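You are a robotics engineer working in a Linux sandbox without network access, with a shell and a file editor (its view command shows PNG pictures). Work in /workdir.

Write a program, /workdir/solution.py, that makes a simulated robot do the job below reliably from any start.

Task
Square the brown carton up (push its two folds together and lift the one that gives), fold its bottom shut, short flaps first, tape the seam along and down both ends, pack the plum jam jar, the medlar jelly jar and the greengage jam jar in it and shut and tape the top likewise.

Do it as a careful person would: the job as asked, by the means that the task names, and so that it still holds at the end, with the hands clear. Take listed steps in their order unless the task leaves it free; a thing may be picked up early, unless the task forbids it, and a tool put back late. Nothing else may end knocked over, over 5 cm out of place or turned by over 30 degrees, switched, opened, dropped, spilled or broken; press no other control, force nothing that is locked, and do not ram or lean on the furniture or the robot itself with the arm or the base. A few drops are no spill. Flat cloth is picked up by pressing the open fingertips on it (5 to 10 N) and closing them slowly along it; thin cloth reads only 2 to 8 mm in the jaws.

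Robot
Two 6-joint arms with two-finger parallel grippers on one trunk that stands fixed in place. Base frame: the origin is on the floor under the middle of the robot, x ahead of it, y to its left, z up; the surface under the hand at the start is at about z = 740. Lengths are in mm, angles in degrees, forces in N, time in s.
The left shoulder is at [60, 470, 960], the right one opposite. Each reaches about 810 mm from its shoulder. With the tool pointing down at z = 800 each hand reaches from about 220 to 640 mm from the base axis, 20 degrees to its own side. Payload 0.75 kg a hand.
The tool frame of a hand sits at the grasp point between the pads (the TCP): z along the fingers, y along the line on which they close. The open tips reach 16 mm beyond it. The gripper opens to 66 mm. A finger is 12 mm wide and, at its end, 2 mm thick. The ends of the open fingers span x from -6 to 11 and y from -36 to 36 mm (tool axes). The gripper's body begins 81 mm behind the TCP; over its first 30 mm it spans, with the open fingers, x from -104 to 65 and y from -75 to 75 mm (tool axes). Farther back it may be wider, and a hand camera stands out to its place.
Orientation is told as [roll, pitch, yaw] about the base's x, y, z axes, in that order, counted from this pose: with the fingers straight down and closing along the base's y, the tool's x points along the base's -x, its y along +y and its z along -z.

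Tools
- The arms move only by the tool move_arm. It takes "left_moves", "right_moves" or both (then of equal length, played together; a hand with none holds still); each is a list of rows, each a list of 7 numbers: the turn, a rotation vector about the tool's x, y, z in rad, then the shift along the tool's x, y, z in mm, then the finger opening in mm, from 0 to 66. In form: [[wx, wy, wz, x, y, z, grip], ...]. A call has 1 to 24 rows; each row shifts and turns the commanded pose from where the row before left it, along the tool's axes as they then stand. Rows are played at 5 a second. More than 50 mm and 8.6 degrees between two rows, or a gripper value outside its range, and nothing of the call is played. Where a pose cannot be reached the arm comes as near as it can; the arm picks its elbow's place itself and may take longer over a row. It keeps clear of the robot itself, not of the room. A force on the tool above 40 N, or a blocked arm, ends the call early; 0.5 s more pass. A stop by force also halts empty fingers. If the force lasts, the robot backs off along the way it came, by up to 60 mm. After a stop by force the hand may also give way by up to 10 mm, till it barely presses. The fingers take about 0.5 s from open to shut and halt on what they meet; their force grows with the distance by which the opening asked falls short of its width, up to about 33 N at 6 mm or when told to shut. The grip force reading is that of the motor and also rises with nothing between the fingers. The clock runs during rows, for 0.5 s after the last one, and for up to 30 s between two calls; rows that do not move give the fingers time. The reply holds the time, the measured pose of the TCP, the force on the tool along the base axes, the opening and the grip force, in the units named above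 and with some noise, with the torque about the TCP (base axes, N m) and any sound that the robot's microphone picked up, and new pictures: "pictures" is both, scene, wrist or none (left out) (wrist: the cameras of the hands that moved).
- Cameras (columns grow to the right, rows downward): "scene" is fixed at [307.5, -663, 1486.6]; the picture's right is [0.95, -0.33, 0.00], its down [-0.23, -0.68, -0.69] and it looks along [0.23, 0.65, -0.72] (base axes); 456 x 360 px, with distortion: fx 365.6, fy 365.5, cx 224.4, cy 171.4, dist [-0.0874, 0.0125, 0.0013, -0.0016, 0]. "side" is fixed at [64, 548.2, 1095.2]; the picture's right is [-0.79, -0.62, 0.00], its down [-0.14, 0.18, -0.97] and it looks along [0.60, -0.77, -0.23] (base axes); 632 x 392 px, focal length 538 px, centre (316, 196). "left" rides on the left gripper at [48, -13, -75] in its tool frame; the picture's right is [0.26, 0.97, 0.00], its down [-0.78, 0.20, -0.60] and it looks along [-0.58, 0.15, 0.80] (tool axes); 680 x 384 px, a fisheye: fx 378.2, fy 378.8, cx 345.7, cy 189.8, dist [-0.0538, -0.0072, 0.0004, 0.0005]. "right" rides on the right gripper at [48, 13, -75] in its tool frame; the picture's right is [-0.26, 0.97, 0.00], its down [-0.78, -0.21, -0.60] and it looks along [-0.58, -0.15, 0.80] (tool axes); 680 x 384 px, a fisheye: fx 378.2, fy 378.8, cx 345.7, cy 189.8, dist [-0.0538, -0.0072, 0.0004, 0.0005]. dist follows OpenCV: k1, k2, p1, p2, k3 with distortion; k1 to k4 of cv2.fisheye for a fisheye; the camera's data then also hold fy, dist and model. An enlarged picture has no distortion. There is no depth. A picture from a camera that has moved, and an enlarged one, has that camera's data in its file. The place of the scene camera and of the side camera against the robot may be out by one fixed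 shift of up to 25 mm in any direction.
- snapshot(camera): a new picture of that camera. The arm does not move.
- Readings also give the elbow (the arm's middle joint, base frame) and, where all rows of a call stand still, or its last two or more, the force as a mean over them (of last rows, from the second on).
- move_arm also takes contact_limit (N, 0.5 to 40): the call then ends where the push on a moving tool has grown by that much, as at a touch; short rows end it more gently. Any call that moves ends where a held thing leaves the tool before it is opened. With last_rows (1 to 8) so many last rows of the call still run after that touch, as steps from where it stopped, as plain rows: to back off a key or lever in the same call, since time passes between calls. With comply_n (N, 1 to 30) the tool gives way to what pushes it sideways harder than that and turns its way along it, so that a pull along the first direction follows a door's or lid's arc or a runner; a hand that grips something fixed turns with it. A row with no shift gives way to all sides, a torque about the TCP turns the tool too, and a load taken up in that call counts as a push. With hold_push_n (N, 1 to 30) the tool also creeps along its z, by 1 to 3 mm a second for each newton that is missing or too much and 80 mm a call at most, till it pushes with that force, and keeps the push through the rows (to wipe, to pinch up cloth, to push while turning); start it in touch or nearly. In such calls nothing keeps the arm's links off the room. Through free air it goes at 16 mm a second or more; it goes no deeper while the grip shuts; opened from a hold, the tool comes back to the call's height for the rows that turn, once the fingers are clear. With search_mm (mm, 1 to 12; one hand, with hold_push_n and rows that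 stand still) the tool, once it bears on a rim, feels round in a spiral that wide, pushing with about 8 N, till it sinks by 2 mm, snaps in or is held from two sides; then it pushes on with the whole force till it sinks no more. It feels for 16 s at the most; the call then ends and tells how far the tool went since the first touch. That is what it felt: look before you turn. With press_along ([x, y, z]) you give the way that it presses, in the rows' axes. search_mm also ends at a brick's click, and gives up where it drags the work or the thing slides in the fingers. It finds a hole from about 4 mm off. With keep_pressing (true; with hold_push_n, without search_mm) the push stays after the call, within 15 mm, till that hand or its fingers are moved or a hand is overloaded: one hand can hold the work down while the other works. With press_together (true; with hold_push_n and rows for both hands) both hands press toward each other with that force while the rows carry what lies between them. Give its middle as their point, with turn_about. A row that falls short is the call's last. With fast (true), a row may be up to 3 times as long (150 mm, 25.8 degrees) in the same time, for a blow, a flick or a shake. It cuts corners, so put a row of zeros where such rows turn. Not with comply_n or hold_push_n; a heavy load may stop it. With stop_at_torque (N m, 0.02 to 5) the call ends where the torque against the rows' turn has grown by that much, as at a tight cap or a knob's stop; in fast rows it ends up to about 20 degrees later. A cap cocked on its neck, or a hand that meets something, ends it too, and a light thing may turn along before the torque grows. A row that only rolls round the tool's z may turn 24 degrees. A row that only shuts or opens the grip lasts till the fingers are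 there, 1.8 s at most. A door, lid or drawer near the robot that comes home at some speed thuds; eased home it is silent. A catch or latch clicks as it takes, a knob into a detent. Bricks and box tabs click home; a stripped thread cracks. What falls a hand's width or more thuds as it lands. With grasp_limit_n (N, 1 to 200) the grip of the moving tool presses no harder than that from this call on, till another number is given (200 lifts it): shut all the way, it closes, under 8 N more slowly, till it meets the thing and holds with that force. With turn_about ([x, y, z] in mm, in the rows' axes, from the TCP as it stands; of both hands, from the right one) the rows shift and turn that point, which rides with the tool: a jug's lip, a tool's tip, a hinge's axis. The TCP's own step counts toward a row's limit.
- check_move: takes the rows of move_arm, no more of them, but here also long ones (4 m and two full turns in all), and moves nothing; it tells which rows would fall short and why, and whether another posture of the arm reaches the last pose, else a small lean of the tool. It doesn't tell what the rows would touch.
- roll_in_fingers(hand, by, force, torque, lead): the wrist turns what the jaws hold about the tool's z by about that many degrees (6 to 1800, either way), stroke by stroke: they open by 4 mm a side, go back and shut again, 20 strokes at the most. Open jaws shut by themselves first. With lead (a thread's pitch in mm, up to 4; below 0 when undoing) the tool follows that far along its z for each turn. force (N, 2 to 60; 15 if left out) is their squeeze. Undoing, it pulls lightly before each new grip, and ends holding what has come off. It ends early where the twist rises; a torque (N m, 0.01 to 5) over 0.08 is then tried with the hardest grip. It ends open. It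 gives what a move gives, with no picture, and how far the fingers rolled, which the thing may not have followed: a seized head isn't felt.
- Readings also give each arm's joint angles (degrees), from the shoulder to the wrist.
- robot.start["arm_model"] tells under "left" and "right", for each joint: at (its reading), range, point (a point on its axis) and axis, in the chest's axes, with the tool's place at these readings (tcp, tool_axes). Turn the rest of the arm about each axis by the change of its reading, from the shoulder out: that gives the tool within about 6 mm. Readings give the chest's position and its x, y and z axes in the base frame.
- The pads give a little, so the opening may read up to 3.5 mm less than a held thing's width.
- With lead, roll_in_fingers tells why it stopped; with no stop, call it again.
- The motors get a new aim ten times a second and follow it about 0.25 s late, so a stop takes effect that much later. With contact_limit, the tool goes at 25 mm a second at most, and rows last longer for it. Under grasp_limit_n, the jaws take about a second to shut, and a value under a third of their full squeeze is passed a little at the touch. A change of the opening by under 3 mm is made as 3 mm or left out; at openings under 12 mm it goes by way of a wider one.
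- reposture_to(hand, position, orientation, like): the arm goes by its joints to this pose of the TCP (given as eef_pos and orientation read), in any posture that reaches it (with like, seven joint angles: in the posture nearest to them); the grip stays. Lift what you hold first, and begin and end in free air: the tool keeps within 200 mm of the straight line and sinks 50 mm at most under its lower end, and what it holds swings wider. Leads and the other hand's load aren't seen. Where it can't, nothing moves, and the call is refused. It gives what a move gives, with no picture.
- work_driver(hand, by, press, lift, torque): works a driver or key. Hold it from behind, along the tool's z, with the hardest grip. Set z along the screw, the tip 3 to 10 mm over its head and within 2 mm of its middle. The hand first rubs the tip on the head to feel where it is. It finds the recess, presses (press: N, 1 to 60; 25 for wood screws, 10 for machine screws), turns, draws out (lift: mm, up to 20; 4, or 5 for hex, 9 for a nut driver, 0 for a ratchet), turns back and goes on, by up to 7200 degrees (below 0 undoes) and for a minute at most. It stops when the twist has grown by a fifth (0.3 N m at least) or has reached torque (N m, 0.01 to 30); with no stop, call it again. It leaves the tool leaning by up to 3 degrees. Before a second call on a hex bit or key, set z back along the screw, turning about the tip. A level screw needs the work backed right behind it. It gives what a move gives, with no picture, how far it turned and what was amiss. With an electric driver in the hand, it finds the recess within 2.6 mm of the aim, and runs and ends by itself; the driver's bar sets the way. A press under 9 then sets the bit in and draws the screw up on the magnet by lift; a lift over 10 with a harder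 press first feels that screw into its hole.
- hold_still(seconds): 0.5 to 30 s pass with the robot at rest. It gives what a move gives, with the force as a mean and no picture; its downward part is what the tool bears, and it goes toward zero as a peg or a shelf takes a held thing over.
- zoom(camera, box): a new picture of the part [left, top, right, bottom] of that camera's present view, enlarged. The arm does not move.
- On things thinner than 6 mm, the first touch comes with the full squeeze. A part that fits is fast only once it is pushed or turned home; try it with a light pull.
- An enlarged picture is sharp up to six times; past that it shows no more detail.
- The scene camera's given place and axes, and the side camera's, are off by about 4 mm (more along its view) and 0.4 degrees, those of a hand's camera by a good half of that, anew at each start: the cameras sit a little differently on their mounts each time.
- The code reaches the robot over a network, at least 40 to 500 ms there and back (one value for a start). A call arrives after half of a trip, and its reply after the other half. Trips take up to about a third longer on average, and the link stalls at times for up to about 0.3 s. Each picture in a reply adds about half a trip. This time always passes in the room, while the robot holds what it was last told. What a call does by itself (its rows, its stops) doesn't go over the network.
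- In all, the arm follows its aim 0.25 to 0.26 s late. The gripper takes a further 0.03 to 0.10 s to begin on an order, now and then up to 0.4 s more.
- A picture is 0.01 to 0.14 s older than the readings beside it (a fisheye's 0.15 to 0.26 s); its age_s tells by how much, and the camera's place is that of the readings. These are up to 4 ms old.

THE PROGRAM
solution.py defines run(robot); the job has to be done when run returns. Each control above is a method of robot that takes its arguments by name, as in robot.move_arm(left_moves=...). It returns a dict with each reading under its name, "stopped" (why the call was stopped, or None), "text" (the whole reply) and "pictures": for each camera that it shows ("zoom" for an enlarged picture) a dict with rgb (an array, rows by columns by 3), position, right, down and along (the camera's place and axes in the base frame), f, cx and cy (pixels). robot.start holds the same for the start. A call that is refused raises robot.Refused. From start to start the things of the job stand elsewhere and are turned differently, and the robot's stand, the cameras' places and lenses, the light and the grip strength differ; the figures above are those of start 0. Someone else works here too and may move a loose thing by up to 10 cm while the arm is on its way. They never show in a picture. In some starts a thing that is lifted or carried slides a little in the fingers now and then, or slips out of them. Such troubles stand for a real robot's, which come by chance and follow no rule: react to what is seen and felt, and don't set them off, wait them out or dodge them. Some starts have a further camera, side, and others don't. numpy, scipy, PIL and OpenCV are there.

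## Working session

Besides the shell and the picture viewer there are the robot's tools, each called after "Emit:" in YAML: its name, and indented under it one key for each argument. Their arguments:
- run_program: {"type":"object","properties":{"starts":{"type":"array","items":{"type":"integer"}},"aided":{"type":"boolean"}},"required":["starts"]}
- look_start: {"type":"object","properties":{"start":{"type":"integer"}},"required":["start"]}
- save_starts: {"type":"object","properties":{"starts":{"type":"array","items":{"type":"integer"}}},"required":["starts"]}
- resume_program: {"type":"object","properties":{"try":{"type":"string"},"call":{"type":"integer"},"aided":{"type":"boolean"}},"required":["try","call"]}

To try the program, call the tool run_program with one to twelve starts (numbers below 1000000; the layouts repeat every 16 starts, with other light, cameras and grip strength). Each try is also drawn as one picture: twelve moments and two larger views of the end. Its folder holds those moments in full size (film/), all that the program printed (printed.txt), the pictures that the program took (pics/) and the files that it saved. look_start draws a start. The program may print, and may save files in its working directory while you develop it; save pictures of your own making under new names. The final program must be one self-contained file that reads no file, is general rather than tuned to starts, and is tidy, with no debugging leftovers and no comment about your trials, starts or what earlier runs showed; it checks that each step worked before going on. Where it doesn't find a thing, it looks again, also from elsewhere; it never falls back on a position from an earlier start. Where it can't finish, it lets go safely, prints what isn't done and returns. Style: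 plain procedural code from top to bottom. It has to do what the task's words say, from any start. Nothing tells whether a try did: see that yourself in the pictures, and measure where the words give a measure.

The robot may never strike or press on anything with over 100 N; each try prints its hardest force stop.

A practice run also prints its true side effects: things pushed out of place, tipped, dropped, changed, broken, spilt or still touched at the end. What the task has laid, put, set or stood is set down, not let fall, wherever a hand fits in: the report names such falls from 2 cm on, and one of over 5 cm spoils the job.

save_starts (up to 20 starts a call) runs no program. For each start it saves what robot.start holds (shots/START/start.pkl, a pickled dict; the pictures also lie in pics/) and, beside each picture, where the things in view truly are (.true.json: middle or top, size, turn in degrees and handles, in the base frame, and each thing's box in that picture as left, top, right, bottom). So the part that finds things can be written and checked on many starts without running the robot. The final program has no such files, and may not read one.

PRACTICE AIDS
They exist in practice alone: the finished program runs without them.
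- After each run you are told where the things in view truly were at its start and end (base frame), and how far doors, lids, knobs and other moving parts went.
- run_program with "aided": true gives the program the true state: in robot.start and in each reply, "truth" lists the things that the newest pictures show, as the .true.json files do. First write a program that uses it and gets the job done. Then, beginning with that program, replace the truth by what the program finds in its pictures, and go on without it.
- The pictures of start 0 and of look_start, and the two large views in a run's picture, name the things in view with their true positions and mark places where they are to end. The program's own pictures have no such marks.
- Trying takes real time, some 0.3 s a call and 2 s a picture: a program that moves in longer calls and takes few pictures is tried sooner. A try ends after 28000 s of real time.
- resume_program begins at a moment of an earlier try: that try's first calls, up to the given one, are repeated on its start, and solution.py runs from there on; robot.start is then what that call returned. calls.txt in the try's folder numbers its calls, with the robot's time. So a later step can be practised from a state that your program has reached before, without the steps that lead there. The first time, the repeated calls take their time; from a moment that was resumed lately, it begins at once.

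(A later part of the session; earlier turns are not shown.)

```bash
cd /workdir; cat src/a_base.py src/b_motion.py
```

```text
"""Sets up the brown carton, tapes its bottom, packs the three jars and tapes its top.

Lengths are in mm and angles in degrees. A pose is (p, R): the point midway between the
fingertips and the tool's axes as columns, both in the room as the calibrated arms see it.
"""
from types import SimpleNamespace

import cv2
import numpy as np
from scipy.optimize import least_squares
from scipy.spatial.transform import Rotation

X, Y, Z = np.eye(3)
HANDS = ("left", "right")
OTHER = {"left": "right", "right": "left"}
SIDE = {"left": 1, "right": -1}
TABLE = 740.0

# What the program knows as it goes: the robot, its last reply, the calibration, the things.
S = SimpleNamespace()


class Trouble(Exception):
    """A step did not work."""


# ---------------------------------------------------------------- geometry

CROSS = np.cross(np.eye(3), np.eye(3)[:, None]).reshape(3, 9)


def vec(*values):
    return np.array(values, float)


def norm(v):
    return np.sqrt(np.square(v).sum(-1))


def unit(v):
    return v / norm(v)[..., None]


def level(v):
    return v * vec(1, 1, 0)


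def sin(a):
    return np.sin(np.radians(a))


def cos(a):
    return np.cos(np.radians(a))


def azimuth(v):
    return np.degrees(np.arctan2(v[1], v[0]))


def wrap(a, period=360):
    return (a + period / 2) % period - period / 2


def turn(w):
    """The rotation matrices of rotation vectors in degrees."""
    angle = norm(w)[..., None, None] + 1e-12
    K = (w @ CROSS).reshape(w.shape[:-1] + (3, 3)) / angle
    return np.eye(3) + sin(angle) * K + (1 - cos(angle)) * K @ K


def turn_of(R):
    return Rotation.from_matrix(R).as_rotvec(degrees=True)


def heading(a):
    return vec(cos(a), sin(a), 0)


def tool_axes(z, x):
    """The tool's axes with the fingers along z and the camera as nearly toward x as can be."""
    z = unit(z)
    x = unit(x - z * (x @ z))
    return np.column_stack([x, np.cross(z, x), z])


def leaning(toward, tilt, camera):
    """The tool's axes, leaning by tilt from upright so that the hand lies toward a level direction."""
    return tool_axes(-toward * sin(tilt) - Z * cos(tilt), camera)


def moved(pose, shift):
    return pose[0] + shift, pose[1]


def between(a, b, share):
    return a[0] + (b[0] - a[0]) * share, turn(turn_of(b[1] @ a[1].T) * share) @ a[1]


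def block_distance(points, block):
    """Signed distances of points from a block, given as (middle, axes, half sizes)."""
    middle, axes, half = block
    d = np.abs((points - middle) @ axes) - half
    return norm(np.maximum(d, 0)) + np.minimum(d.max(-1), 0)


# ---------------------------------------------------------------- the arms' model

SHOULDER = {"left": vec(60, 470, 960), "right": vec(60, -470, 960)}
UPPER_ARM, FOREARM, WRIST_TO_TCP, TCP_TO_TIP = vec(60, 0, 300), 300.0, 199.8, vec(2.5, 0, 16)
JOINT_LOW, JOINT_HIGH = vec(-175, -104, 20, -175, -105, -175), vec(175, 70, 178, 175, 126, 175)
TOOL_DOWN = np.diag([-1., 1., -1.])
DECK = (vec(-110, 0, 803), np.eye(3), vec(300, 700, 30))

# Balls (x, y, z from the tips in tool axes, radius) that fill a finger and the rest of the hand.
FINGER_BALLS = np.array([(3, 1, -3, 3), (-3, 1, -3, 3), (0, 4, -14, 7), (8, 8, -30, 8), (-8, 8, -30, 8),
                         (15, 12, -48, 10), (-15, 12, -48, 10), (16, 15, -70, 13), (-16, 15, -70, 13)], float)
HAND_BALLS = np.array([(-2, y, -106, 23) for y in (-55, -20, 20, 55)] + [
    (-89, -8, -133, 27), (-89, 8, -133, 27), (-47, 0, -128, 20), (-2, 0, -146, 36), (-2, 0, -186, 34),
    (-2, 0, -216, 36), (52, 13, -94, 14), (33, 13, -98, 9)], float)


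def links(hand, q):
    """TCP, tool axes, elbow and wrist of an ideal arm at joint angles q, or at each row of them."""
    q1, q2, q3, q4, q5, q6 = np.moveaxis(q, -1, 0)[..., None]
    s = -SIDE[hand]
    R = turn(Z * s * q1)
    elbow = SHOULDER[hand] + R @ turn(Y * q2) @ UPPER_ARM
    R = R @ turn(Y * (q2 + q3 - 90))
    wrist = elbow + R[..., 0] * FOREARM
    R = R @ turn(X * s * q4) @ turn(Y * q5) @ turn(X * s * q6) @ turn(Y * 90)
    return wrist + R[..., 2] * WRIST_TO_TCP, R, elbow, wrist


def ideal_joints(hand, tcp, R, flip):
    """Joint angles of an ideal arm for a pose, and the mm by which it is too short. flip: sign of joint 5."""
    s = -SIDE[hand]
    w = tcp - R[:, 2] * WRIST_TO_TCP - SHOULDER[hand]
    a, b = norm(UPPER_ARM), FOREARM
    d = np.clip(norm(w), 30, a + b - 1)
    crank = np.degrees(np.arctan2(UPPER_ARM[0], UPPER_ARM[2]))
    q2 = np.degrees(np.arctan2(norm(w[:2]), w[2]) - np.arccos((a * a + d * d - b * b) / (2 * a * d))) - crank
    q3 = 180 - np.degrees(np.arccos((a * a + b * b - d * d) / (2 * a * b))) + crank
    M = (turn(Z * azimuth(w)) @ turn(Y * (q2 + q3 - 90))).T @ R @ turn(Y * -90)
    q5 = flip * np.degrees(np.arccos(np.clip(M[0, 0], -1, 1)))
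    q4, q6 = azimuth(flip * vec(-M[2, 0], M[1, 0])), azimuth(flip * vec(M[0, 2], M[0, 1]))
    return vec(s * azimuth(w), q2, q3, s * q4, q5, s * q6), norm(w) - d


def true_pose(hand, q, errors=None):
    """Where the fingertips are at joint readings q.

    An arm's errors are three rows: joint offsets, the shift and turn of its base, those of its camera.
    """
    errors = S.errors[hand] if errors is None else errors
    tcp, R = links(hand, q + errors[0])[:2]
    W = turn(errors[1, 3:])
    return SHOULDER[hand] + (tcp + R @ TCP_TO_TIP - SHOULDER[hand]) @ W.T + errors[1, :3], W @ R


def joints_for(hand, pose, flip):
    """Joint readings that put the fingertips at a pose, and the room left to the nearest limit."""
    errors = S.errors[hand]
    W = turn(errors[1, 3:]).T
    tcp = SHOULDER[hand] + W @ (pose[0] - pose[1] @ TCP_TO_TIP - errors[1, :3] - SHOULDER[hand])
    q, short = ideal_joints(hand, tcp, W @ pose[1], flip)
    q = q - errors[0]
    return q, min((q - JOINT_LOW).min(), (JOINT_HIGH - q).min(), flip * q[4] - 3) - abs(short)


def flip_of(q):
    return 1 if q[4] >= 0 else -1


def carried(balls, pose):
    """Balls given in tool axes, in the room."""
    centres = balls[:, :3] @ np.swapaxes(pose[1], -1, -2) + pose[0][..., None, :]
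    return np.concatenate([centres, np.broadcast_to(balls[:, 3:], centres.shape[:-1] + (1,))], -1)


def hand_balls(hand, opening):
    finger = FINGER_BALLS + vec(0, opening / 2, 0, 0)
    return np.vstack([finger, finger * vec(1, -1, 1, 1), HAND_BALLS * vec(1, -SIDE[hand], 1, 1)])


def arm_balls(hand, q, opening):
    """Balls that fill the fingers, the hand, the arm and what it carries."""
    _, _, elbow, wrist = links(hand, q + S.errors[hand][0])
    arm = [wrist + (elbow - wrist) * t for t in np.linspace(.12, 1, 7)]
    arm = np.stack(arm + [elbow + (SHOULDER[hand] - elbow) * t for t in (.2, .4, .6)], -2)
    pose = true_pose(hand, q)
    return np.concatenate([carried(hand_balls(hand, opening), pose), np.insert(arm, 3, 34, -1),
                           carried(S.load[hand], pose)], -2)


def ball_gap(a, b):
    return (norm(a[..., None, :3] - b[..., None, :, :3]) - a[..., None, 3] - b[..., None, :, 3]).min((-1, -2))


def block_gap(balls, blocks):
    return np.min([(block_distance(balls[..., :3], b) - balls[..., 3]).min(-1) for b in blocks], 0)


# ---------------------------------------------------------------- readings

def read_pose(reply, hand):
    """The TCP's pose as the motors tell it."""
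    R = Rotation.from_euler("xyz", reply[hand + "_orientation"], degrees=True).as_matrix() @ TOOL_DOWN
    return np.array(reply[hand + "_eef_pos"], float), R


def read_joints(reply, hand):
    coarse = np.delete(np.array(reply[hand + "_joint angles"], float), 2)
    fine = ideal_joints(hand, *read_pose(reply, hand), flip_of(coarse))[0]
    return np.r_[np.clip(fine[:3], coarse[:3] - .05, coarse[:3] + .05), coarse[3:]]


def take(reply):
    S.reply = reply
    S.joints = {hand: read_joints(reply, hand) for hand in HANDS}
    return reply


def where(hand):
    return true_pose(hand, S.joints[hand])


def aimed(hand):
    return true_pose(hand, S.aim[hand])


def lag(hand):
    """How far the fingertips are from where they are told to be."""
    return where(hand)[0] - aimed(hand)[0]


def width(hand):
    return S.reply[hand + "_gripper_width"]


def wait(seconds):
    take(S.robot.hold_still(seconds=seconds))


# ---------------------------------------------------------------- moving

JOINT_FRICTION = vec(.1, .55, .45, .28, .22, .17)


def command_for(hand, q):
    """The order that brings the joints to q in spite of their friction and sag."""
    S.lead[hand] = np.clip(S.lead[hand] + (q - S.aim[hand]) / .2, -1, 1)
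    S.aim[hand] = q
    sag = vec(0, .7 * sin(q[1] + 11) + .9 * sin(q[1] + q[2]) - .35, .45 * sin(q[1] + q[2]), 0, 0, 0)
    return q + S.lead[hand] * JOINT_FRICTION + S.trim[hand] - sag


def start_afresh(hand):
    """Takes the place where the arm stands as its aim."""
    S.aim[hand], S.command[hand] = S.joints[hand], links(hand, S.joints[hand])[:2]
    S.lead[hand], S.trim[hand], S.unsure[hand] = np.zeros(6), np.zeros(6), True


def reposture(hand, q):
    tcp, R = links(hand, q)[:2]
    angles = Rotation.from_matrix(R @ TOOL_DOWN).as_euler("xyz", degrees=True)
    take(S.robot.reposture_to(hand=hand, position=tcp.tolist(), orientation=angles.tolist(), like=np.insert(q, 2, 0).tolist()))
    S.aim[hand], S.command[hand], S.unsure[hand] = q, (tcp, R), False


def play(track, **options):
    """Plays a track: for each row, by hand, joint angles and an opening. Tells whether it ran to its end."""
    rows = {hand: [] for hand in track[0]}
    for step in track:
        old = dict(S.command)
        for hand, (q, opening) in step.items():
            S.command[hand], S.opening[hand] = links(hand, command_for(hand, q))[:2], opening
        parts = int(max(max(norm(S.command[h][0] - old[h][0]) / 49, norm(turn_of(S.command[h][1] @ old[h][1].T)) / 8.4)
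                        for h in step)) + 1
        for hand in step:
            poses = [between(old[hand], S.command[hand], k / parts) for k in range(parts + 1)]
            rows[hand] += [[*np.radians(turn_of(a[1].T @ b[1])).tolist(), *((b[0] - a[0]) @ a[1]).tolist(), float(S.opening[hand])]
                           for a, b in zip(poses, poses[1:])]
    count = len(next(iter(rows.values())))
    for part in np.array_split(np.arange(count), (count + 23) // 24):
        reply = take(S.robot.move_arm(**{h + "_moves": [r[i] for i in part] for h, r in rows.items()}, **options))
        if reply["stopped"] or "out of reach" in reply["text"]:
            note("STOP", reply["stopped"] or [t for t in reply["text"].split("\n") if "out of reach" in t])  #D
            for hand in HANDS if reply["stopped"] else rows:
                start_afresh(hand)
            return False
    return True


def glide(*waypoints, speed=20, spin=5, **options):
    """Moves the fingertips along straight lines. A waypoint gives, by hand, (p, R) or (p, R, opening).

    speed and spin are the most mm and degrees of a row.
    """
    hands = [h for h in HANDS if any(h in w for w in waypoints)]
    poses, openings, track = {h: aimed(h) for h in hands}, dict(S.opening), []
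    for waypoint in waypoints:
        goals = {h: waypoint.get(h, poses[h])[:2] for h in hands}
        openings.update({h: w[2] for h, w in waypoint.items() if len(w) > 2})
        count = int(max(max(norm(goals[h][0] - poses[h][0]) / speed, norm(turn_of(goals[h][1] @ poses[h][1].T)) / spin)
                        for h in hands) + .99)
        for share in np.linspace(0, 1, max(count, 1) + 1)[1:]:
            found = {h: joints_for(h, between(poses[h], goals[h], share), flip_of(S.aim[h])) for h in hands}
            last = {h: track[-1][h][0] if track else S.aim[h] for h in hands}
            if any(room < 0 or np.abs(q - last[h]).max() > 90 for h, (q, room) in found.items()):
                note("REACH", found)  #D
                raise Trouble("a move is out of the arm's reach")
            track.append({h: (found[h][0], openings[h]) for h in hands})
        poses = goals
    return play(track, **options)


def shift(hand, by, **options):
    return glide({hand: moved(aimed(hand), by)}, **options)


def grip(hand, opening, **options):
    return play([{hand: (S.aim[hand], opening)}] * 2, **options)


def settle(*hands, within=1.5):
    """Trims the orders till the joints stand where they are aimed. Only for hands in free air."""
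    for _ in range(3):
        off = [h for h in hands if norm(lag(h)) > within]
        if not off:
            return
        for hand in off:
            short = S.aim[hand] - S.joints[hand]
            S.trim[hand] = np.clip(S.trim[hand] + short * .9, -2, 2)
            S.lead[hand] = np.clip(S.lead[hand] + short / .1, -1, 1)
        play([{h: (S.aim[h], S.opening[h]) for h in off}] * 2)


# ---------------------------------------------------------------- finding a way

FIXED = [DECK, (vec(0, 0, TABLE - 50), np.eye(3), vec(2000, 2000, 50)), (vec(-220, 0, 1200), np.eye(3), vec(110, 150, 400))] + [
    (p - Z * 60, np.eye(3), vec(60, 80, 80)) for p in SHOULDER.values()]
PACE = vec(6, 5, 6, 9, 8, 12)
REST = vec(10, -25, 85, 0, 95, 10)


def obstacles(*but):
    return FIXED + [block for name, blocks in S.things.items() if name not in but for block in blocks]


def clearance(hand, q, opening, blocks, other=None):
    """The gap between an arm at q and the blocks or the other arm."""
    balls = arm_balls(hand, q, opening)
    other = arm_balls(OTHER[hand], S.aim[OTHER[hand]], S.opening[OTHER[hand]]) if other is None else other
    return np.minimum(block_gap(balls, blocks), ball_gap(balls, other) - 12)


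def joint_line(a, b, pace=PACE):
    return np.linspace(a, b, int(np.abs((b - a) / pace).max()) + 2)[1:]


def find_way(hand, goal, opening):
    """Corners of a free path of the joints, found by growing two random trees toward each other."""
    blocks, start = obstacles(), S.aim[hand]
    ends = np.array([start, goal])
    snug = np.minimum(clearance(hand, ends, opening, blocks), 22) - 2

    def free(a, b):
        q = joint_line(a, b, PACE / 4)
        away = np.abs((q[:, None] - ends) / PACE).max(-1)
        return (clearance(hand, q, opening, blocks) > np.minimum((snug + 4 * away).min(1), 20)).all()

    trees, random = [[[start]], [[goal]]], np.random.default_rng(1)
    way = [start, goal] if free(start, goal) else None
    for attempt in range(1500):
        if way:
            break
        mine, theirs = trees[attempt % 2], trees[1 - attempt % 2]
        middle = start + (goal - start) * random.random()
        target = middle + (REST - middle) * random.random() * vec(1, 1, 1, .3, .3, .3) + random.normal(size=6) * PACE * 3
        branch = min(mine, key=lambda b: norm((b[-1] - target) / PACE))
        new = joint_line(branch[-1], np.clip(target, JOINT_LOW + 4, JOINT_HIGH - 4), PACE * random.uniform(1, 6))[0]
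        if abs(new[4]) > 12 and free(branch[-1], new):
            mine.append(branch + [new])
            other = min(theirs, key=lambda b: norm((b[-1] - new) / PACE))
            if free(new, other[-1]):
                way = (mine[-1] + other[::-1])[::1 if attempt % 2 == 0 else -1]
    if not way:
        raise Trouble("no free way for the %s arm" % hand)
    corners = [0]
    while corners[-1] < len(way) - 1:
        here = corners[-1]
        corners.append(next(k for k in range(len(way) - 1, here, -1) if k == here + 1 or free(way[here], way[k])))
    return [way[k] for k in corners]


def travel(hand, q, opening=None, pace=1.0):
    """Takes an arm through free air to joint angles q."""
    opening = S.opening[hand] if opening is None else opening
    for _ in range(2):
        if S.unsure[hand]:
            reposture(hand, S.joints[hand])
        S.trim[hand] = np.zeros(6)
        corners = find_way(hand, q, max(opening, S.opening[hand]))
        steps = np.vstack([joint_line(a, b, PACE * pace) for a, b in zip(corners, corners[1:])])
        steps = steps[np.abs(steps[:, 4]) > min(6, abs(q[4]) - .1)]
        flips = np.flatnonzero(np.diff(np.sign(np.r_[S.aim[hand][4], steps[:, 4]])))
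        for k, part in enumerate(np.split(steps, flips)):
            if k:
                reposture(hand, part[0])
            if len(part) and not play([{hand: (step, opening)} for step in part]):
                break
        else:
            return
    raise Trouble("the %s arm was stopped on its way" % hand)


def posture(hand, ways, opening=66, but=(), other=None):
    """Of several ways, each a list of poses, the one that the arm follows with most room.

    Returns its number and the joint angles at its first pose.
    """
    best, blocks = (-1e9, None, None), [b for b in obstacles(*but) if b is not FIXED[1]]
    for number, poses in enumerate(ways):
        for flip in (1, -1):
            q, room = map(np.array, zip(*[joints_for(hand, pose, flip) for pose in poses]))
            if room.min() < 1 or np.abs(np.diff(q, axis=0)).max(initial=0) > 100:
                continue
            gap = clearance(hand, q, opening, blocks, other).min()
            score = min(room.min(), 15) + 2 * min(gap, 12) - .01 * np.abs(q[0] - S.aim[hand]).sum()
            best = max(best, (score, number, q[0]), key=lambda b: b[0])
    if best[1] is None:
        raise Trouble("the %s arm cannot reach" % hand)
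    note("posture", hand, *best)  #D
    return best[1:]
```

```bash
cd /workdir; cat src/c_vision.py src/d_looking.py
```

```text
# ---------------------------------------------------------------- the carton's model

LENGTH, WIDTH, CARD, FLAP = 200.0, 140.0, 3.5, 70.0
WALLS = ("front", "back", "left", "right")


def carton(middle, axes, square=90.0, flaps=None):
    """A carton: its middle, its axes (along the seam, toward the top, from front to back), the angle
    between its walls and the angles of the folded flaps, by (wall, end), with end +1 for the top."""
    return SimpleNamespace(middle=middle, axes=axes, square=square, flaps=dict(flaps or {}))


def wall_frame(box, wall):
    """A wall's middle, its lengthwise direction, its outward normal, its half length and half height."""
    along, up, back = box.axes.T
    across = along * cos(box.square) + back * sin(box.square)
    if wall in ("front", "back"):
        s = 1 if wall == "back" else -1
        return box.middle + s * (across * WIDTH + back * CARD) / 2, along, s * back, LENGTH / 2, 48.0
    s = 1 if wall == "right" else -1
    out = s * np.cross(up, across)
    return box.middle + (s * along * LENGTH + out * CARD) / 2, across, out, WIDTH / 2, 44.5


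def hinge(box, wall, end):
    """The middle of a flap's crease, the direction of the unfolded flap and the wall's outward normal."""
    middle, _, out, _, height = wall_frame(box, wall)
    return middle + end * height * box.axes[:, 1], end * box.axes[:, 1], out


def on_flap(crease, angle, radius, above=0.0):
    """A point at a radius from the crease and some way over the outer face of a flap folded by angle."""
    pivot, up, out = crease
    return pivot + radius * (up * cos(angle) - out * sin(angle)) + (above + CARD / 2) * (out * cos(angle) + up * sin(angle))


def panels(box):
    """The walls and flaps as blocks."""
    blocks = []
    for wall in WALLS:
        middle, along, out, half, height = wall_frame(box, wall)
        blocks.append((middle, np.column_stack([along, box.axes[:, 1], out]), vec(half, height, CARD / 2)))
        for end in (1, -1):
            pivot, up, _ = hinge(box, wall, end)
            angle = box.flaps.get((wall, end), 0)
            way = up * cos(angle) - out * sin(angle)
            blocks.append((pivot + way * FLAP / 2, np.column_stack([along, way, np.cross(along, way)]),
                           vec(half - 3.8, FLAP / 2, CARD / 2)))
    return blocks


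def brown_part(box):
    """The panels as they look: their cut edges are dark."""
    return [(middle, axes, half - vec(0, 0, .9)) for middle, axes, half in panels(box)]


def flat_carton(x, y, yaw):
    return carton(vec(x, y, TABLE + CARD + 2.45), turn(Z * yaw), 2.0)


# ---------------------------------------------------------------- cameras

def project(camera, points):
    c = (points - camera.position) @ camera.axes
    k = camera.dist
    if camera.fisheye:
        r = norm(c[..., :2]) + 1e-9
        t = np.minimum(np.arctan2(r, c[..., 2]), 1.6)
        x, y = np.moveaxis(c[..., :2], -1, 0) * t * (1 + t**2 * (k[0] + t**2 * (k[1] + t**2 * (k[2] + t**2 * k[3])))) / r
    else:
        x, y = np.clip(np.moveaxis(c[..., :2], -1, 0) / np.maximum(c[..., 2], 1), -1.5, 1.5)
        r2 = x * x + y * y
        s = 1 + r2 * (k[0] + r2 * (k[1] + r2 * k[4]))
        x, y = x * s + 2 * k[2] * x * y + k[3] * (r2 + 2 * x * x), y * s + k[2] * (r2 + 2 * y * y) + 2 * k[3] * x * y
    return np.stack([x, y], -1) * camera.focal + camera.centre


def nudged(camera, d):
    return SimpleNamespace(**{**vars(camera), "position": camera.position + d[:3], "axes": turn(d[3:6]) @ camera.axes})


def placed(view, errors=None):
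    """A hand camera's view, put where the arm's errors say that it was."""
    errors = S.errors[view.hand] if errors is None else errors
    p, R = true_pose(view.hand, view.joints[view.hand], errors)
    return SimpleNamespace(**{**vars(view), "position": p + R @ (view.mount[0] + errors[2, :3]),
                              "axes": R @ turn(errors[2, 3:]) @ view.mount[1], "errors": errors})


def ramp(v, low, high):
    return np.clip((v - low) / (high - low), 0, 1)


def make_view(name, picture, reply):
    """A picture with its camera, its colour measures and the part that the robot itself does not hide."""
    view = SimpleNamespace(
        hand=name if name in HANDS else None, rgb=picture["rgb"], position=np.array(picture["position"]),
        axes=np.column_stack([picture[k] for k in ("right", "down", "along")]),
        focal=vec(picture["f"], picture.get("fy", picture["f"])), centre=vec(picture["cx"], picture["cy"]),
        dist=picture.get("dist", np.zeros(5)), fisheye=picture.get("model") == "fisheye",
        joints={h: read_joints(reply, h) for h in HANDS})
    if view.hand:
        tcp, R = read_pose(reply, name)
        view.mount = (R.T @ (view.position - tcp) - TCP_TO_TIP, R.T @ view.axes)
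        view = placed(view)
    smooth = cv2.GaussianBlur(view.rgb.astype(np.float32), (0, 0), .8) + 4
    view.red, view.yellow = np.log(smooth[..., 0] / smooth[..., 1]), np.log(smooth[..., 1] / smooth[..., 2])
    view.light = np.log(smooth.mean(2) + 10)
    view.brown = ramp(view.red + view.yellow, .3, .5) * ramp(view.red, 0, .1) * ramp(view.yellow - .55 * view.red, 0, .12)
    hidden = np.zeros(view.red.shape, np.uint8)
    spokes = unit(np.array([(x, y, z) for x in (-1, 0, 1) for y in (-1, 0, 1) for z in (-1, 0, 1) if x or y or z], float))
    for hand in HANDS:
        balls = arm_balls(hand, view.joints[hand], reply[hand + "_gripper_width"])
        n = len(FINGER_BALLS)
        groups = [balls[:n], balls[n:2 * n]] + ([] if hand == name else list(balls[2 * n:, None]))
        for group in groups:
            points = (group[:, None, :3] + spokes * (group[:, None, 3:] + (3 if hand == name else 14))).reshape(-1, 3)
            points = points[unit(points - view.position) @ view.axes[:, 2] > .1]
            if len(points):
                cv2.fillConvexPoly(hidden, cv2.convexHull(project(view, points).astype(np.int32)), 1)
    view.clear = 1 - hidden.astype(np.float32)
    return view


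def sample(image, uv):
    uv = np.atleast_3d(uv.astype(np.float32)) if uv.ndim == 3 else uv[None].astype(np.float32)
    return cv2.remap(image, uv[..., 0], uv[..., 1], cv2.INTER_LINEAR).squeeze()


# ---------------------------------------------------------------- fitting outlines

def first_hit(eye, points, blocks, shrink=0.0):
    """The share of the way from the eye to each point at which a block is first met."""
    first = np.full(points.shape[:-1], np.inf)
    for middle, axes, half in blocks:
        start, way = (eye - middle) @ axes, (points - eye) @ axes + 1e-9
        a, b = (shrink - half - start) / way, (half - shrink - start) / way
        enter, leave = np.minimum(a, b).max(-1), np.maximum(a, b).min(-1)
        first = np.where((enter < leave) & (enter > 0), np.minimum(first, enter), first)
    return first


def block_points(blocks, index, local):
    middles, axes = (np.array([b[k] for b in blocks])[index] for k in (0, 1))
    return middles + np.einsum("nij,nj->ni", axes, local)


def outline(eye, blocks, spacing=9):
    """Points on the blocks' visible outlines: block, place and outward way in its axes, and whether
    only background lies beyond."""
    index, local, outward = [], [], []
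    for i, (middle, axes, half) in enumerate(blocks):
        seen_from = (eye - middle) @ axes
        for k in np.flatnonzero(half > 5):
            u, v = (k + 1) % 3, (k + 2) % 3
            for su, sv in ((1, 1), (1, -1), (-1, 1), (-1, -1)):
                if (su * seen_from[u] > half[u]) == (sv * seen_from[v] > half[v]):
                    continue
                n = int(2 * half[k] / spacing)
                p = np.zeros((n, 3))
                p[:, k], p[:, u], p[:, v] = ((np.arange(n) + .5) / n * 2 - 1) * half[k], su * half[u], sv * half[v]
                way = unit(np.cross(p - seen_from, np.eye(3)[k]))
                index += [i] * n
                local.append(p)
                outward.append(way * np.sign(way[:, u] * su + way[:, v] * sv)[:, None])
    index, local, outward = np.array(index), np.vstack(local), np.vstack(outward)
    points = block_points(blocks, index, local)
    distance = norm(points - eye)
    near, far = (block_points(blocks, index, local + d * outward) for d in (2.5, 6))
    beyond = first_hit(eye, near, blocks)
    keep = (first_hit(eye, points, blocks, .3) > 1 - 2 / distance) & (beyond > 1 + 8 / distance)
    keep &= first_hit(eye, points, [DECK], -12) > 1
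    return index[keep], local[keep], outward[keep], (np.isinf(beyond) & np.isinf(first_hit(eye, far, blocks)))[keep]


def edge_evidence(view, model, x, scale):
    """Across each outline point, how much each place looks like that edge; and how the points move with x."""
    camera, blocks = model(x)
    index, local, outward, rim = outline(camera.position, blocks)

    def pixels(values, offset=0):
        camera, blocks = model(values)
        return project(camera, block_points(blocks, index, local + offset))

    uv = pixels(x)
    normal = unit(pixels(x, outward) - uv)
    slopes = np.stack([((pixels(x + .1 * e) - uv) * normal).sum(1) / .1 for e in np.eye(len(x))], 1)
    width = int(np.clip(scale / 2, 2, 8))
    reach = int(2.5 * scale + width + 1)
    across = np.arange(-reach, reach + 1.0)
    grid = uv[:, None] + across[:, None] * normal[:, None]

    def profile(image):
        return sum(sample(image, grid + k * normal[:, None, ::-1] * [1, -1]) for k in (-3, 0, 3)) / 3

    def fall(image, w):
        return cv2.filter2D(profile(image), -1, np.r_[np.ones(w), 0, -np.ones(w)][None] / w)

    clear = cv2.erode((profile(view.clear) > .99).astype(np.uint8), np.ones((1, 2 * width + 1), np.uint8))
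    inner = .4 * ramp(np.abs(fall(view.light, 2)), 0, .25) ** 2 * (scale < 8)
    evidence = np.where(rim[:, None], ramp(fall(view.brown, width), 0, 1) ** 2, inner) * clear
    return evidence, across, slopes, rim & (clear[:, reach] > 0)


def fit_outline(views, model, spread, scales):
    """Finds the values x, around zero by spread, for which model(view, x) = (camera, blocks) fits the views.

    Returns x, its covariance and the share of the silhouette that was found.
    """
    x, prior = np.zeros(len(spread)), np.diag(1 / np.square(spread))
    for scale in scales:
        found = [edge_evidence(v, lambda values: model(v, values), x, scale) for v in views]
        evidence, slopes, rim = (np.concatenate([f[k] for f in found]) for k in (0, 2, 3))
        across, step = found[0][1], np.zeros(len(x))
        for _ in range(4):
            likely = evidence * np.exp(-.5 * ((across - (slopes @ step)[:, None]) / scale) ** 2)
            weight = likely.max(1) / (likely.max(1) + .1) / (scale * scale + 1) / 4
            information = slopes.T * weight @ slopes + prior
            step = np.linalg.solve(information, slopes.T * weight @ (likely @ across / (likely.sum(1) + 1e-9)) - prior @ x)
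        x = x + step
    return x, np.linalg.inv(information), (likely.max(1)[rim] > .15).sum() / max(rim.sum(), 25)


def fingertips(view):
    """Where the corners of the open fingertips should lie in a hand's view."""
    p, R = true_pose(view.hand, view.joints[view.hand], view.errors)
    return project(view, p + np.array([(6, 33.2, 0), (6, -33.2, 0)]) @ R.T)


def find_fingertips(views):
    """Where they do lie. The fingers stand still in the views of a hand, while the room moves."""
    light = np.mean([cv2.GaussianBlur(v.rgb.max(2).astype(np.float32), (0, 0), .7) for v in views], 0)
    corners = []
    for slant, corner in zip((.35, -.35), fingertips(views[0])):
        left, top = (corner - 45).astype(int)
        window = light[top:top + 110, left:left + 90]
        rows, columns = np.nonzero(window < np.percentile(window, [10, 75]).mean())
        height = rows + slant * columns
        highest = height < height.min() + 1.5
        corners.append((left + columns[highest].mean(), top + rows[highest].mean()))
    return np.array(corners)


def calibrate(views, place):
    """Finds the arms' errors and the flat carton's place (x, y, yaw) from hand views of it."""
    spread = np.array([[1, 1, 1, 3, 3, 3], [2.5, 2.5, 2.5, .3, .3, .3], [2.3, 2.3, 2.3, .3, .3, .3]])
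    slack = np.diag(np.square([.7, .7, .7, .15, .15, .15]))
    own = {h: [v for v in views if v.hand == h] for h in HANDS}
    tips = {h: find_fingertips(own[h]) for h in HANDS}
    for doubt, scales in ((4, (32, 24, 16, 10, 6, 4, 2.5)), (1.5, (10, 6, 4, 2.5, 1.5)), (1, (4, 2.5, 1.5, 1.5))):
        blocks, start, sightings = brown_part(flat_carton(*place)), place, []
        for view in map(placed, views):
            d, covariance, share = fit_outline([view], lambda v, x: (nudged(v, x), blocks), doubt * vec(4, 4, 4, 1, 1, 1), scales)
            if share > .6:
                sightings.append((view, nudged(view, d), np.linalg.inv(np.linalg.cholesky(covariance + slack))))

        def misfit(x):
            errors, W = dict(zip(HANDS, x[3:].reshape(2, 3, 6) * spread)), turn(Z * (x[2] - start[2]))
            rows = [x[3:]] + [(fingertips(placed(own[h][0], errors[h])) - tips[h]).ravel() / 1.5 for h in HANDS]
            for view, seen, whiten in sightings:
                camera = placed(view, errors[view.hand])
                position = W.T @ (camera.position - vec(*x[:2], 0)) + vec(*start[:2], 0)
                rows.append(whiten @ np.r_[position - seen.position, turn_of(W.T @ camera.axes @ seen.axes.T)])
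            return np.concatenate(rows)

        best = least_squares(misfit, np.r_[place, np.ravel([S.errors[h] / spread for h in HANDS])], loss="soft_l1", f_scale=2, max_nfev=12)
        place, S.errors = best.x[:3], dict(zip(HANDS, best.x[3:].reshape(2, 3, 6) * spread))
    agree = [s[0].hand for s, r in zip(sightings, norm(best.fun[44:].reshape(-1, 6))) if r < 5]
    return place, min(agree.count(h) for h in HANDS)


# ---------------------------------------------------------------- looking

def begin(robot):
    S.robot, S.things = robot, {}
    S.errors, S.load = {h: np.zeros((3, 6)) for h in HANDS}, {h: np.zeros((0, 4)) for h in HANDS}
    S.aim, S.command, S.lead, S.trim, S.unsure = {}, {}, {}, {}, {}
    take(robot.start)
    S.opening = {h: min(max(width(h), 0), 66) for h in HANDS}
    for hand in HANDS:
        start_afresh(hand)


def look(name):
    wait(.5)
    return make_view(name, S.robot.snapshot(camera=name)["pictures"][name], S.reply)


def camera_pose(hand, target, toward, elevation, distance, roll=0):
    """The pose at which a hand's camera faces a target from a level direction."""
    s = SIDE[hand]
    along = -toward * cos(elevation) - Z * sin(elevation)
    R = turn(along * roll) @ tool_axes(along, np.cross(along, Z)) @ tool_axes(vec(-.58, .15 * s, .8), vec(.26 * s, .97, 0)).T
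    return target - along * distance - R @ (vec(48, -13 * s, -75) - TCP_TO_TIP), R


def face(hand, target, bearing, elevation, distance):
    """Takes a hand to where its camera faces a target, as nearly from the given side as it can."""
    best, blocks = (-1e9, None), obstacles()
    for swing in (0, -20, 20, -45, 45):
        for rise in (0, 12, -12):
            for roll in range(0, 360, 30):
                pose = camera_pose(hand, target, heading(bearing + swing), min(elevation + rise, 88), distance, roll)
                q, room = joints_for(hand, pose, 1)
                score = -abs(swing) - abs(rise) - .1 * np.abs(q - S.aim[hand]).sum()
                if room > 8 and score > best[0] and clearance(hand, q, 66, blocks) > 25:
                    best = score, q
    if best[1] is None:
        raise Trouble("the %s hand finds no place to look from" % hand)
    travel(hand, best[1], 66)


def put_carton(box):
    S.box, S.things["carton"] = box, panels(box)


def fit_carton(views, box, doubt, flaps=None):
    """Fits a carton that stands on the table to the views.

    doubt is in mm; flaps gives the doubt in the angles of those that may have moved.
    """
    flaps = flaps or {}

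    def shaped(x):
        angles = {**box.flaps, **{key: box.flaps.get(key, 0) + a for key, a in zip(flaps, x[7:])}}
        return carton(box.middle + x[:3], turn(x[3:6]) @ box.axes, box.square + x[6], angles)

    def model(view, x):
        return view, brown_part(shaped(x))

    spread = vec(doubt, doubt, 2, 1, 1, doubt / 2, doubt / 3, *flaps.values())
    scales = [s for s in (32, 24, 16, 10, 6, 4, 2.5, 1.5, 1.5) if s < 1.5 * max([doubt, *flaps.values()]) + 3]
    x, _, share = fit_outline(views, model, spread, scales)
    return shaped(x), share
```

```bash
cd /workdir; cat dev/h.py dev/mk.py dev/xg.py dev/x2.py dev/x5.py dev/x4.py
```

```text
# ---------------------------------------------------------------- dev harness
import sys, pickle, builtins, base64, traceback, time
from PIL import Image
_log = open('log.txt', 'w')
def _f(a):
    if isinstance(a, dict): return ' '.join('%s:%s' % (k if not isinstance(k, tuple) else k[0][0] + 'tb'[k[1] < 0], _f(v)) for k, v in a.items())
    if isinstance(a, (list, tuple, np.ndarray)): return '(' + ' '.join(_f(x) for x in a) + ')'
    if isinstance(a, (float, np.floating)): return ('%.2f' % a).rstrip('0').rstrip('.') if abs(a) < 1 else ('%.1f' % a).replace('.0', '') if abs(a) < 20 else '%.0f' % a
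    return str(a)
def note(*a): builtins.print(*[_f(x) for x in a], file=_log, flush=True)
D = SimpleNamespace(n=0, T={}, flaps={}, square=2., fake=False)
def shot(cam, name):
    r = S.robot.snapshot(camera=cam); D.n += 1
    for t in r.get('truth') or []: D.T[t['name']] = t
    if not D.fake: Image.fromarray(r['pictures'][cam]['rgb']).save('%02d_%s.png' % (D.n, name))
    return r
def true_box(T):
    for n, t in T.items():
        w = n.split()
        if n.endswith('wall'): D.square = 180 - t['now'] if 'back' in n else t['now']
        if n.endswith('flap'): D.flaps[w[2], 1 if w[3] == 'top' else -1] = t['now']
    box = carton(np.zeros(3), np.eye(3), D.square, D.flaps); a = []; b = []
    for n, t in T.items():
        w = n.split()
        if n == 'brown carton' or n.endswith('wall'): a.append(wall_frame(box, w[2] if len(w) > 2 else 'front')[0]); b.append(t['centre'])
        if n.endswith('flap'):
            k = w[2], 1 if w[3] == 'top' else -1; H = hinge(box, *k); a += [H[0], on_flap(H, D.flaps[k], 35.3, -CARD / 2)]; b += [t['pivot'], t['centre']]
    if len(a) < 4: return None
    a = np.array(a); b = np.array(b); R = Rotation.align_vectors(b - b.mean(0), a - a.mean(0))[0].as_matrix()
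    return carton(b.mean(0) - R @ a.mean(0), R, D.square, D.flaps)
def show(box): return 'C', np.round(box.middle), 'yaw', azimuth(box.axes[:, 0]), 'up', np.round(box.axes[:, 1] * 57.3), 'sq', box.square, {k: round(v) for k, v in box.flaps.items() if abs(v) > 2.5}
def truth(tag, cams=('side',), hands=HANDS):
    if D.fake: return getattr(S, 'box', None)
    D.T = {}
    for c in cams:
        try: shot(c, tag)
        except S.robot.Refused: shot('scene', tag)
    box = true_box(D.T)
    note(tag, *(show(box) if box else ()), *[x for h in hands for x in (h[0].upper(), np.round(lag(h)), np.round(S.reply[h + '_ft_force']), round(width(h)))])
    return box
def zoom_at(cam, P, rad, name):
    if D.fake: return
    r = S.robot.snapshot(camera=cam); v = make_view(cam, r['pictures'][cam], S.reply); u = project(v, P); k = v.focal[0] * rad / norm(P - v.position); H, W = v.rgb.shape[:2]
    r = S.robot.zoom(camera=cam, box=[int(b) for b in (max(0, u[0] - k * W / H), max(0, u[1] - k), min(W, u[0] + k * W / H), min(H, u[1] + k))]); D.n += 1
    Image.fromarray(r['pictures']['zoom']['rgb']).save('%02d_%s.png' % (D.n, name))
def checkpoint(name):
    wait(.5); note('CK', name, 't', str(S.reply['time_s']))
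    pickle.dump(({k: v for k, v in vars(S).items() if k != 'robot'}, D.flaps, D.square), open('ck_%s.pkl' % name, 'wb'))
def keep(name, obj):
    if not D.fake: pickle.dump(obj, open(name + '.pkl', 'wb'))
_play0=play; SERVO=[]
def play(track, **o):
    r=_play0(track, **o); who=sys._getframe(1).f_code.co_name
    if r: SERVO.extend((who,h,S.aim[h],S.lead[h],S.trim[h].copy(),S.joints[h],S.reply[h+'_ft_force']) for h in track[0])
    return r
def run(robot):
    begin(robot)
    if STATE:
        s, D.flaps, D.square = pickle.loads(base64.b64decode(STATE)); vars(S).update(s); take(robot.start)
    try: experiment()
    except Exception: note(*[l.strip() for l in traceback.format_exc().split('\n') if l.strip(' ~^')][-9:]) if not D.fake else traceback.print_exc()
    keep('servo',SERVO)
"""python3 dev/mk.py dev/EXP.py [runs/X/ck_name.pkl] : builds the dev solution.py, prints the resume call"""
import sys,glob,pickle,base64,os,re
src=''.join(open(f).read() for f in sorted(glob.glob('/workdir/src/[a-y]_*.py')))
state=''
if len(sys.argv)>2:
    s=pickle.load(open(sys.argv[2],'rb')); t=s[0]['reply']['time_s']; pickle.dump(s,open('/tmp/ck.pkl','wb')); s[0].pop('reply'); state=base64.b64encode(pickle.dumps(s)).decode()
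    d=os.path.dirname(sys.argv[2]); c=[l.split()[0] for l in open(d+'/calls.txt') if abs(float(l.split()[1])-t)<.06]; print('resume',os.path.basename(d),c)
open('/workdir/solution.py','w').write(src+open('/workdir/dev/h.py').read()+'STATE=%r\n'%state+open(sys.argv[1]).read())
GUN_BALLS=np.array([(-104+a,59+b,0,40) for a in(-20,20) for b in(-20,20)]+[(0,5,12,20),(0,5,-14,20),(-35,20,0,28),(-150,0,-20,14)]+[(u,32,-3,19) for u in(-180,-215,-250,-280)],float)
GRIP=vec(-188,32,-24)
def gun_truth():
    if D.fake: return
    t=D.T.get('red tape gun')
    if not t: return
    p,R=where('right'); c=R.T@(np.array(t['centre'])-p); h=R.T@(np.array(t['handles'][0])-p); A=S.gunR; c=A.T@c+GRIP; h=A.T@h+GRIP
    note('   gun c',c-vec(-138.5,50.5,-3),'h',h-vec(-232,33.5,-3),'rot',wrap(azimuth(c-h)-azimuth(vec(93.4,17,0))),'droop',np.degrees(np.arcsin((c-h)[2]/95)))
def gpose(p,G): return p+G@GRIP,G@S.gunR.T
def at(s,h,e,side=0):
    b=S.box; a=unit(level(b.axes[:,0])); a=a*np.sign(a[0]); u=a*cos(e)-Z*sin(e); w=np.cross(a,Z); G=np.column_stack([u,np.cross(w,u),w])
    return gpose(b.middle+a*s+Z*(49.75+h)+w*side,G)
def tr(tag,cams=('side',)): truth(tag,cams); gun_truth()
def pusher(H,ang,above,R,rad=52,opening=0): return on_flap(H,ang,rad,above),R,opening
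def experiment():
    b=S.box; along=unit(level(b.axes[:,0])); top=b.middle+Z*44.5
    H={h:max((hinge(b,w,-1) for w in('front','back')),key=lambda c:SIDE[h]*c[0][1]) for h in HANDS}
    out=H['left'][2]; P=top+out*22
    Rs=[leaning(out,15,-out)]
    i,q=posture('left',[[(P+Z*z,R) for z in(95,0)] for R in Rs],40); RL=Rs[i]
    travel('left',q,38); glide({'left':(P+Z*30,RL)}); settle('left'); glide({'left':(P+Z*3,RL)},speed=8); truth('in',hands=['left'])
    grip('left',66); truth('open',hands=['left']); glide({'left':(P-Z*12,RL)},speed=4); truth('down',('side','left'),['left'])
    def plan(h):
        o=H[h][2]; Rs=[leaning(o,t,-o) for t in(42,)]
        i,q=posture(h,[[moved(pusher(H[h],0,35,R)[:2],Z*20),pusher(H[h],0,0,R)[:2],pusher(H[h],90,0,R)[:2]] for R in Rs],0,but=['carton'])
        travel(h,q,0); glide({h:pusher(H[h],0,15,Rs[i])}); settle(h); return Rs[i]
    RR=plan('right')
    for a0 in(0,30,60):
        glide(*[{'right':pusher(H['right'],a,2,RR)} for a in range(a0+10,a0+31,10)],speed=6); truth('r%d'%(a0+30))
    glide({'right':pusher(H['right'],90,-6,RR,45)},speed=4); truth('press')
    grip('left',38); glide({'left':(P+Z*85,RL)}); truth('leftout',('side','scene'))
    RL=plan('left')
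    for a0 in(0,30,60):
        glide(*[{'left':pusher(H['left'],a,2,RL)} for a in range(a0+10,a0+31,10)],speed=6); truth('l%d'%(a0+30))
    glide({'left':pusher(H['left'],90,-3,RL,45)},speed=4); truth('both'); wait(15); checkpoint('shut')
    glide({h:moved(aimed(h),Z*70+H[h][2]*20) for h in HANDS}); truth('rel'); wait(10); truth('rel',('side','scene'))
GUN_BALLS=np.array([(-104+a,59+b,0,40) for a in(-20,20) for b in(-20,20)]+[(0,5,12,20),(0,5,-14,20),(-35,20,0,28),(-150,0,-20,14)]+[(u,32,-3,19) for u in(-180,-215,-250,-280)],float)
GRIP=vec(-188,32,-24)
def gun_truth():
    if D.fake: return
    t=D.T.get('red tape gun')
    if not t: return
    p,R=where('right'); c=R.T@(np.array(t['centre'])-p); h=R.T@(np.array(t['handles'][0])-p); A=S.gunR; c=A.T@c+GRIP; h=A.T@h+GRIP
    note('   gun c',c-vec(-138.5,50.5,-3),'h',h-vec(-232,33.5,-3),'rot',wrap(azimuth(c-h)-azimuth(vec(93.4,17,0))),'droop',np.degrees(np.arcsin((c-h)[2]/95)))
def gpose(p,G): return p+G@GRIP,G@S.gunR.T
def at(s,h,e,side=0):
    b=S.box; a=unit(level(b.axes[:,0])); a=a*np.sign(a[0]); u=a*cos(e)-Z*sin(e); w=np.cross(a,Z); G=np.column_stack([u,np.cross(w,u),w])
    return gpose(b.middle+a*s+Z*(49.75+h)+w*side,G)
def tr(tag,cams=('side',)): truth(tag,cams); gun_truth()
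def experiment():
    global GRIP
    b=S.box; G=turn(Z*10); O=vec(439-6,-441+2,772)+G@vec(138.5,-50.5,0); S.gun=(O,G); GRIP=vec(-181,32,-27)
    S.gunR=tool_axes(-Z,X).T
    P=gpose(O,G); i,q=posture('right',[[moved(P,Z*90),P]],44,but=['gun'])
    travel('right',q,44); note(lag('right')); glide({'right':moved(P,Z*55)}); settle('right'); glide({'right':P},speed=10); settle('right'); grip('right',0); tr('grip',('scene','right'))
    del S.things['gun']
    for z in(40,100,160,220):
        glide({'right':moved(P,Z*z)},speed=8); tr('lift',('scene',))
    for t in(25,50):
        glide({'right':(P[0]+Z*220,turn(G[:,1]*-t)@P[1])},spin=4); tr('tilt',('side','right')); zoom_at('side',P[0]+Z*230,170,'z')
    glide({'right':(P[0]+Z*220,turn(G[:,0]*45)@turn(G[:,1]*-50)@P[1])},{'right':(P[0]+Z*220,turn(G[:,0]*90)@turn(G[:,1]*-50)@P[1])},spin=4); tr('pry',('side','right'));zoom_at('side',P[0]+Z*230,170,'z')
GUN_BALLS=np.array([(-104+a,59+b,0,40) for a in(-20,20) for b in(-20,20)]+[(0,5,12,20),(0,5,-14,20),(-35,20,0,28),(-150,0,-20,14)]+[(u,32,-3,19) for u in(-180,-215,-250,-280)],float)
GRIP=vec(-188,32,-24)
def gun_truth():
    if D.fake: return
    t=D.T.get('red tape gun')
    if not t: return
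    p,R=where('right'); c=R.T@(np.array(t['centre'])-p); h=R.T@(np.array(t['handles'][0])-p); A=S.gunR; c=A.T@c+GRIP; h=A.T@h+GRIP
    note('   gun c',c-vec(-138.5,50.5,-3),'h',h-vec(-232,33.5,-3),'rot',wrap(azimuth(c-h)-azimuth(vec(93.4,17,0))),'droop',np.degrees(np.arcsin((c-h)[2]/95)))
def gpose(p,G): return p+G@GRIP,G@S.gunR.T
def at(s,h,e,side=0):
    b=S.box; a=unit(level(b.axes[:,0])); a=a*np.sign(a[0]); u=a*cos(e)-Z*sin(e); w=np.cross(a,Z); G=np.column_stack([u,np.cross(w,u),w])
    return gpose(b.middle+a*s+Z*(49.75+h)+w*side,G)
def tr(tag,cams=('side',)): truth(tag,cams); gun_truth()
def experiment():
    b=S.box; G=turn(Z*10); O=vec(439-6,-441,772)+G@vec(138.5,-50.5,0); S.gun=(O,G)
    ways=[]; opts=[tool_axes(-Z,s*X).T for s in(1,-1)]
    path=[(135,-45,90),(115,-45,90),(115,12,90),(0,12,80),(-115,12,45),(-115,-45,40),(-115,-45,70)]
    for S.gunR in opts: ways.append([at(*p) for p in path]); note([np.round(joints_for('right',at(*p),1)[0]) for p in path[1::2]],[np.round(joints_for('right',at(*p),-1)[0]) for p in path[1::2]])
    i,q=posture('right',ways,18,but=['carton']); S.gunR=opts[i]; qs=q
    P=gpose(O,G); i,q=posture('right',[[moved(P,Z*90),P]],44,but=['gun'])
    travel('right',q,44); glide({'right':moved(P,Z*45)}); settle('right'); glide({'right':P},speed=10); settle('right'); grip('right',0); tr('grip',('scene','right'))
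    del S.things['gun']; S.load['right']=np.c_[(GUN_BALLS[:,:3]-GRIP)@S.gunR.T,GUN_BALLS[:,3]]
    glide({'right':moved(P,Z*40)},speed=8); tr('lift',('scene',)); glide({'right':moved(P,Z*130)}); tr('lift',('scene',))
    travel('right',joints_for('right',at(150,-20,90),flip_of(qs))[0],pace=.6); settle('right'); tr('up',('scene','side'))
    a=unit(level(b.axes[:,0])); a=a*np.sign(a[0]); T=b.middle+Z*49.75-a*55
    Rs=[leaning(-a,t,s*a) for t in(35,) for s in(1,-1)]
    i,q=posture('left',[[(T+Z*z,R) for z in(80,0)] for R in Rs],but=['carton']); RL=Rs[i]
    travel('left',q,66); glide({'left':(T+Z*50,RL)}); settle('left'); glide({'left':(T-Z*12,RL)},speed=6); tr('held',('scene','side'))
    checkpoint('gunup')
    glide({'right':at(130,-45,90)},speed=10); settle('right'); tr('near')
    glide({'right':at(108,-45,90)},speed=3); tr('touch'); zoom_at('side',b.middle+a*100,90,'z')
    glide({'right':at(108,-5,90)},speed=4); tr('wall'); zoom_at('side',b.middle+a*100,90,'z')
    glide(*[{'right':at(103.5+6*cos(t),6*sin(t),90)} for t in(0,30,60,90)],{'right':at(70,6,90)},speed=3); tr('top'); zoom_at('side',b.middle+a*100,90,'z')
    glide({'right':at(20,6,90)},speed=5); tr('mid',('scene','side')); zoom_at('side',b.middle+a*70+Z*30,90,'z')
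    checkpoint('mid')
```

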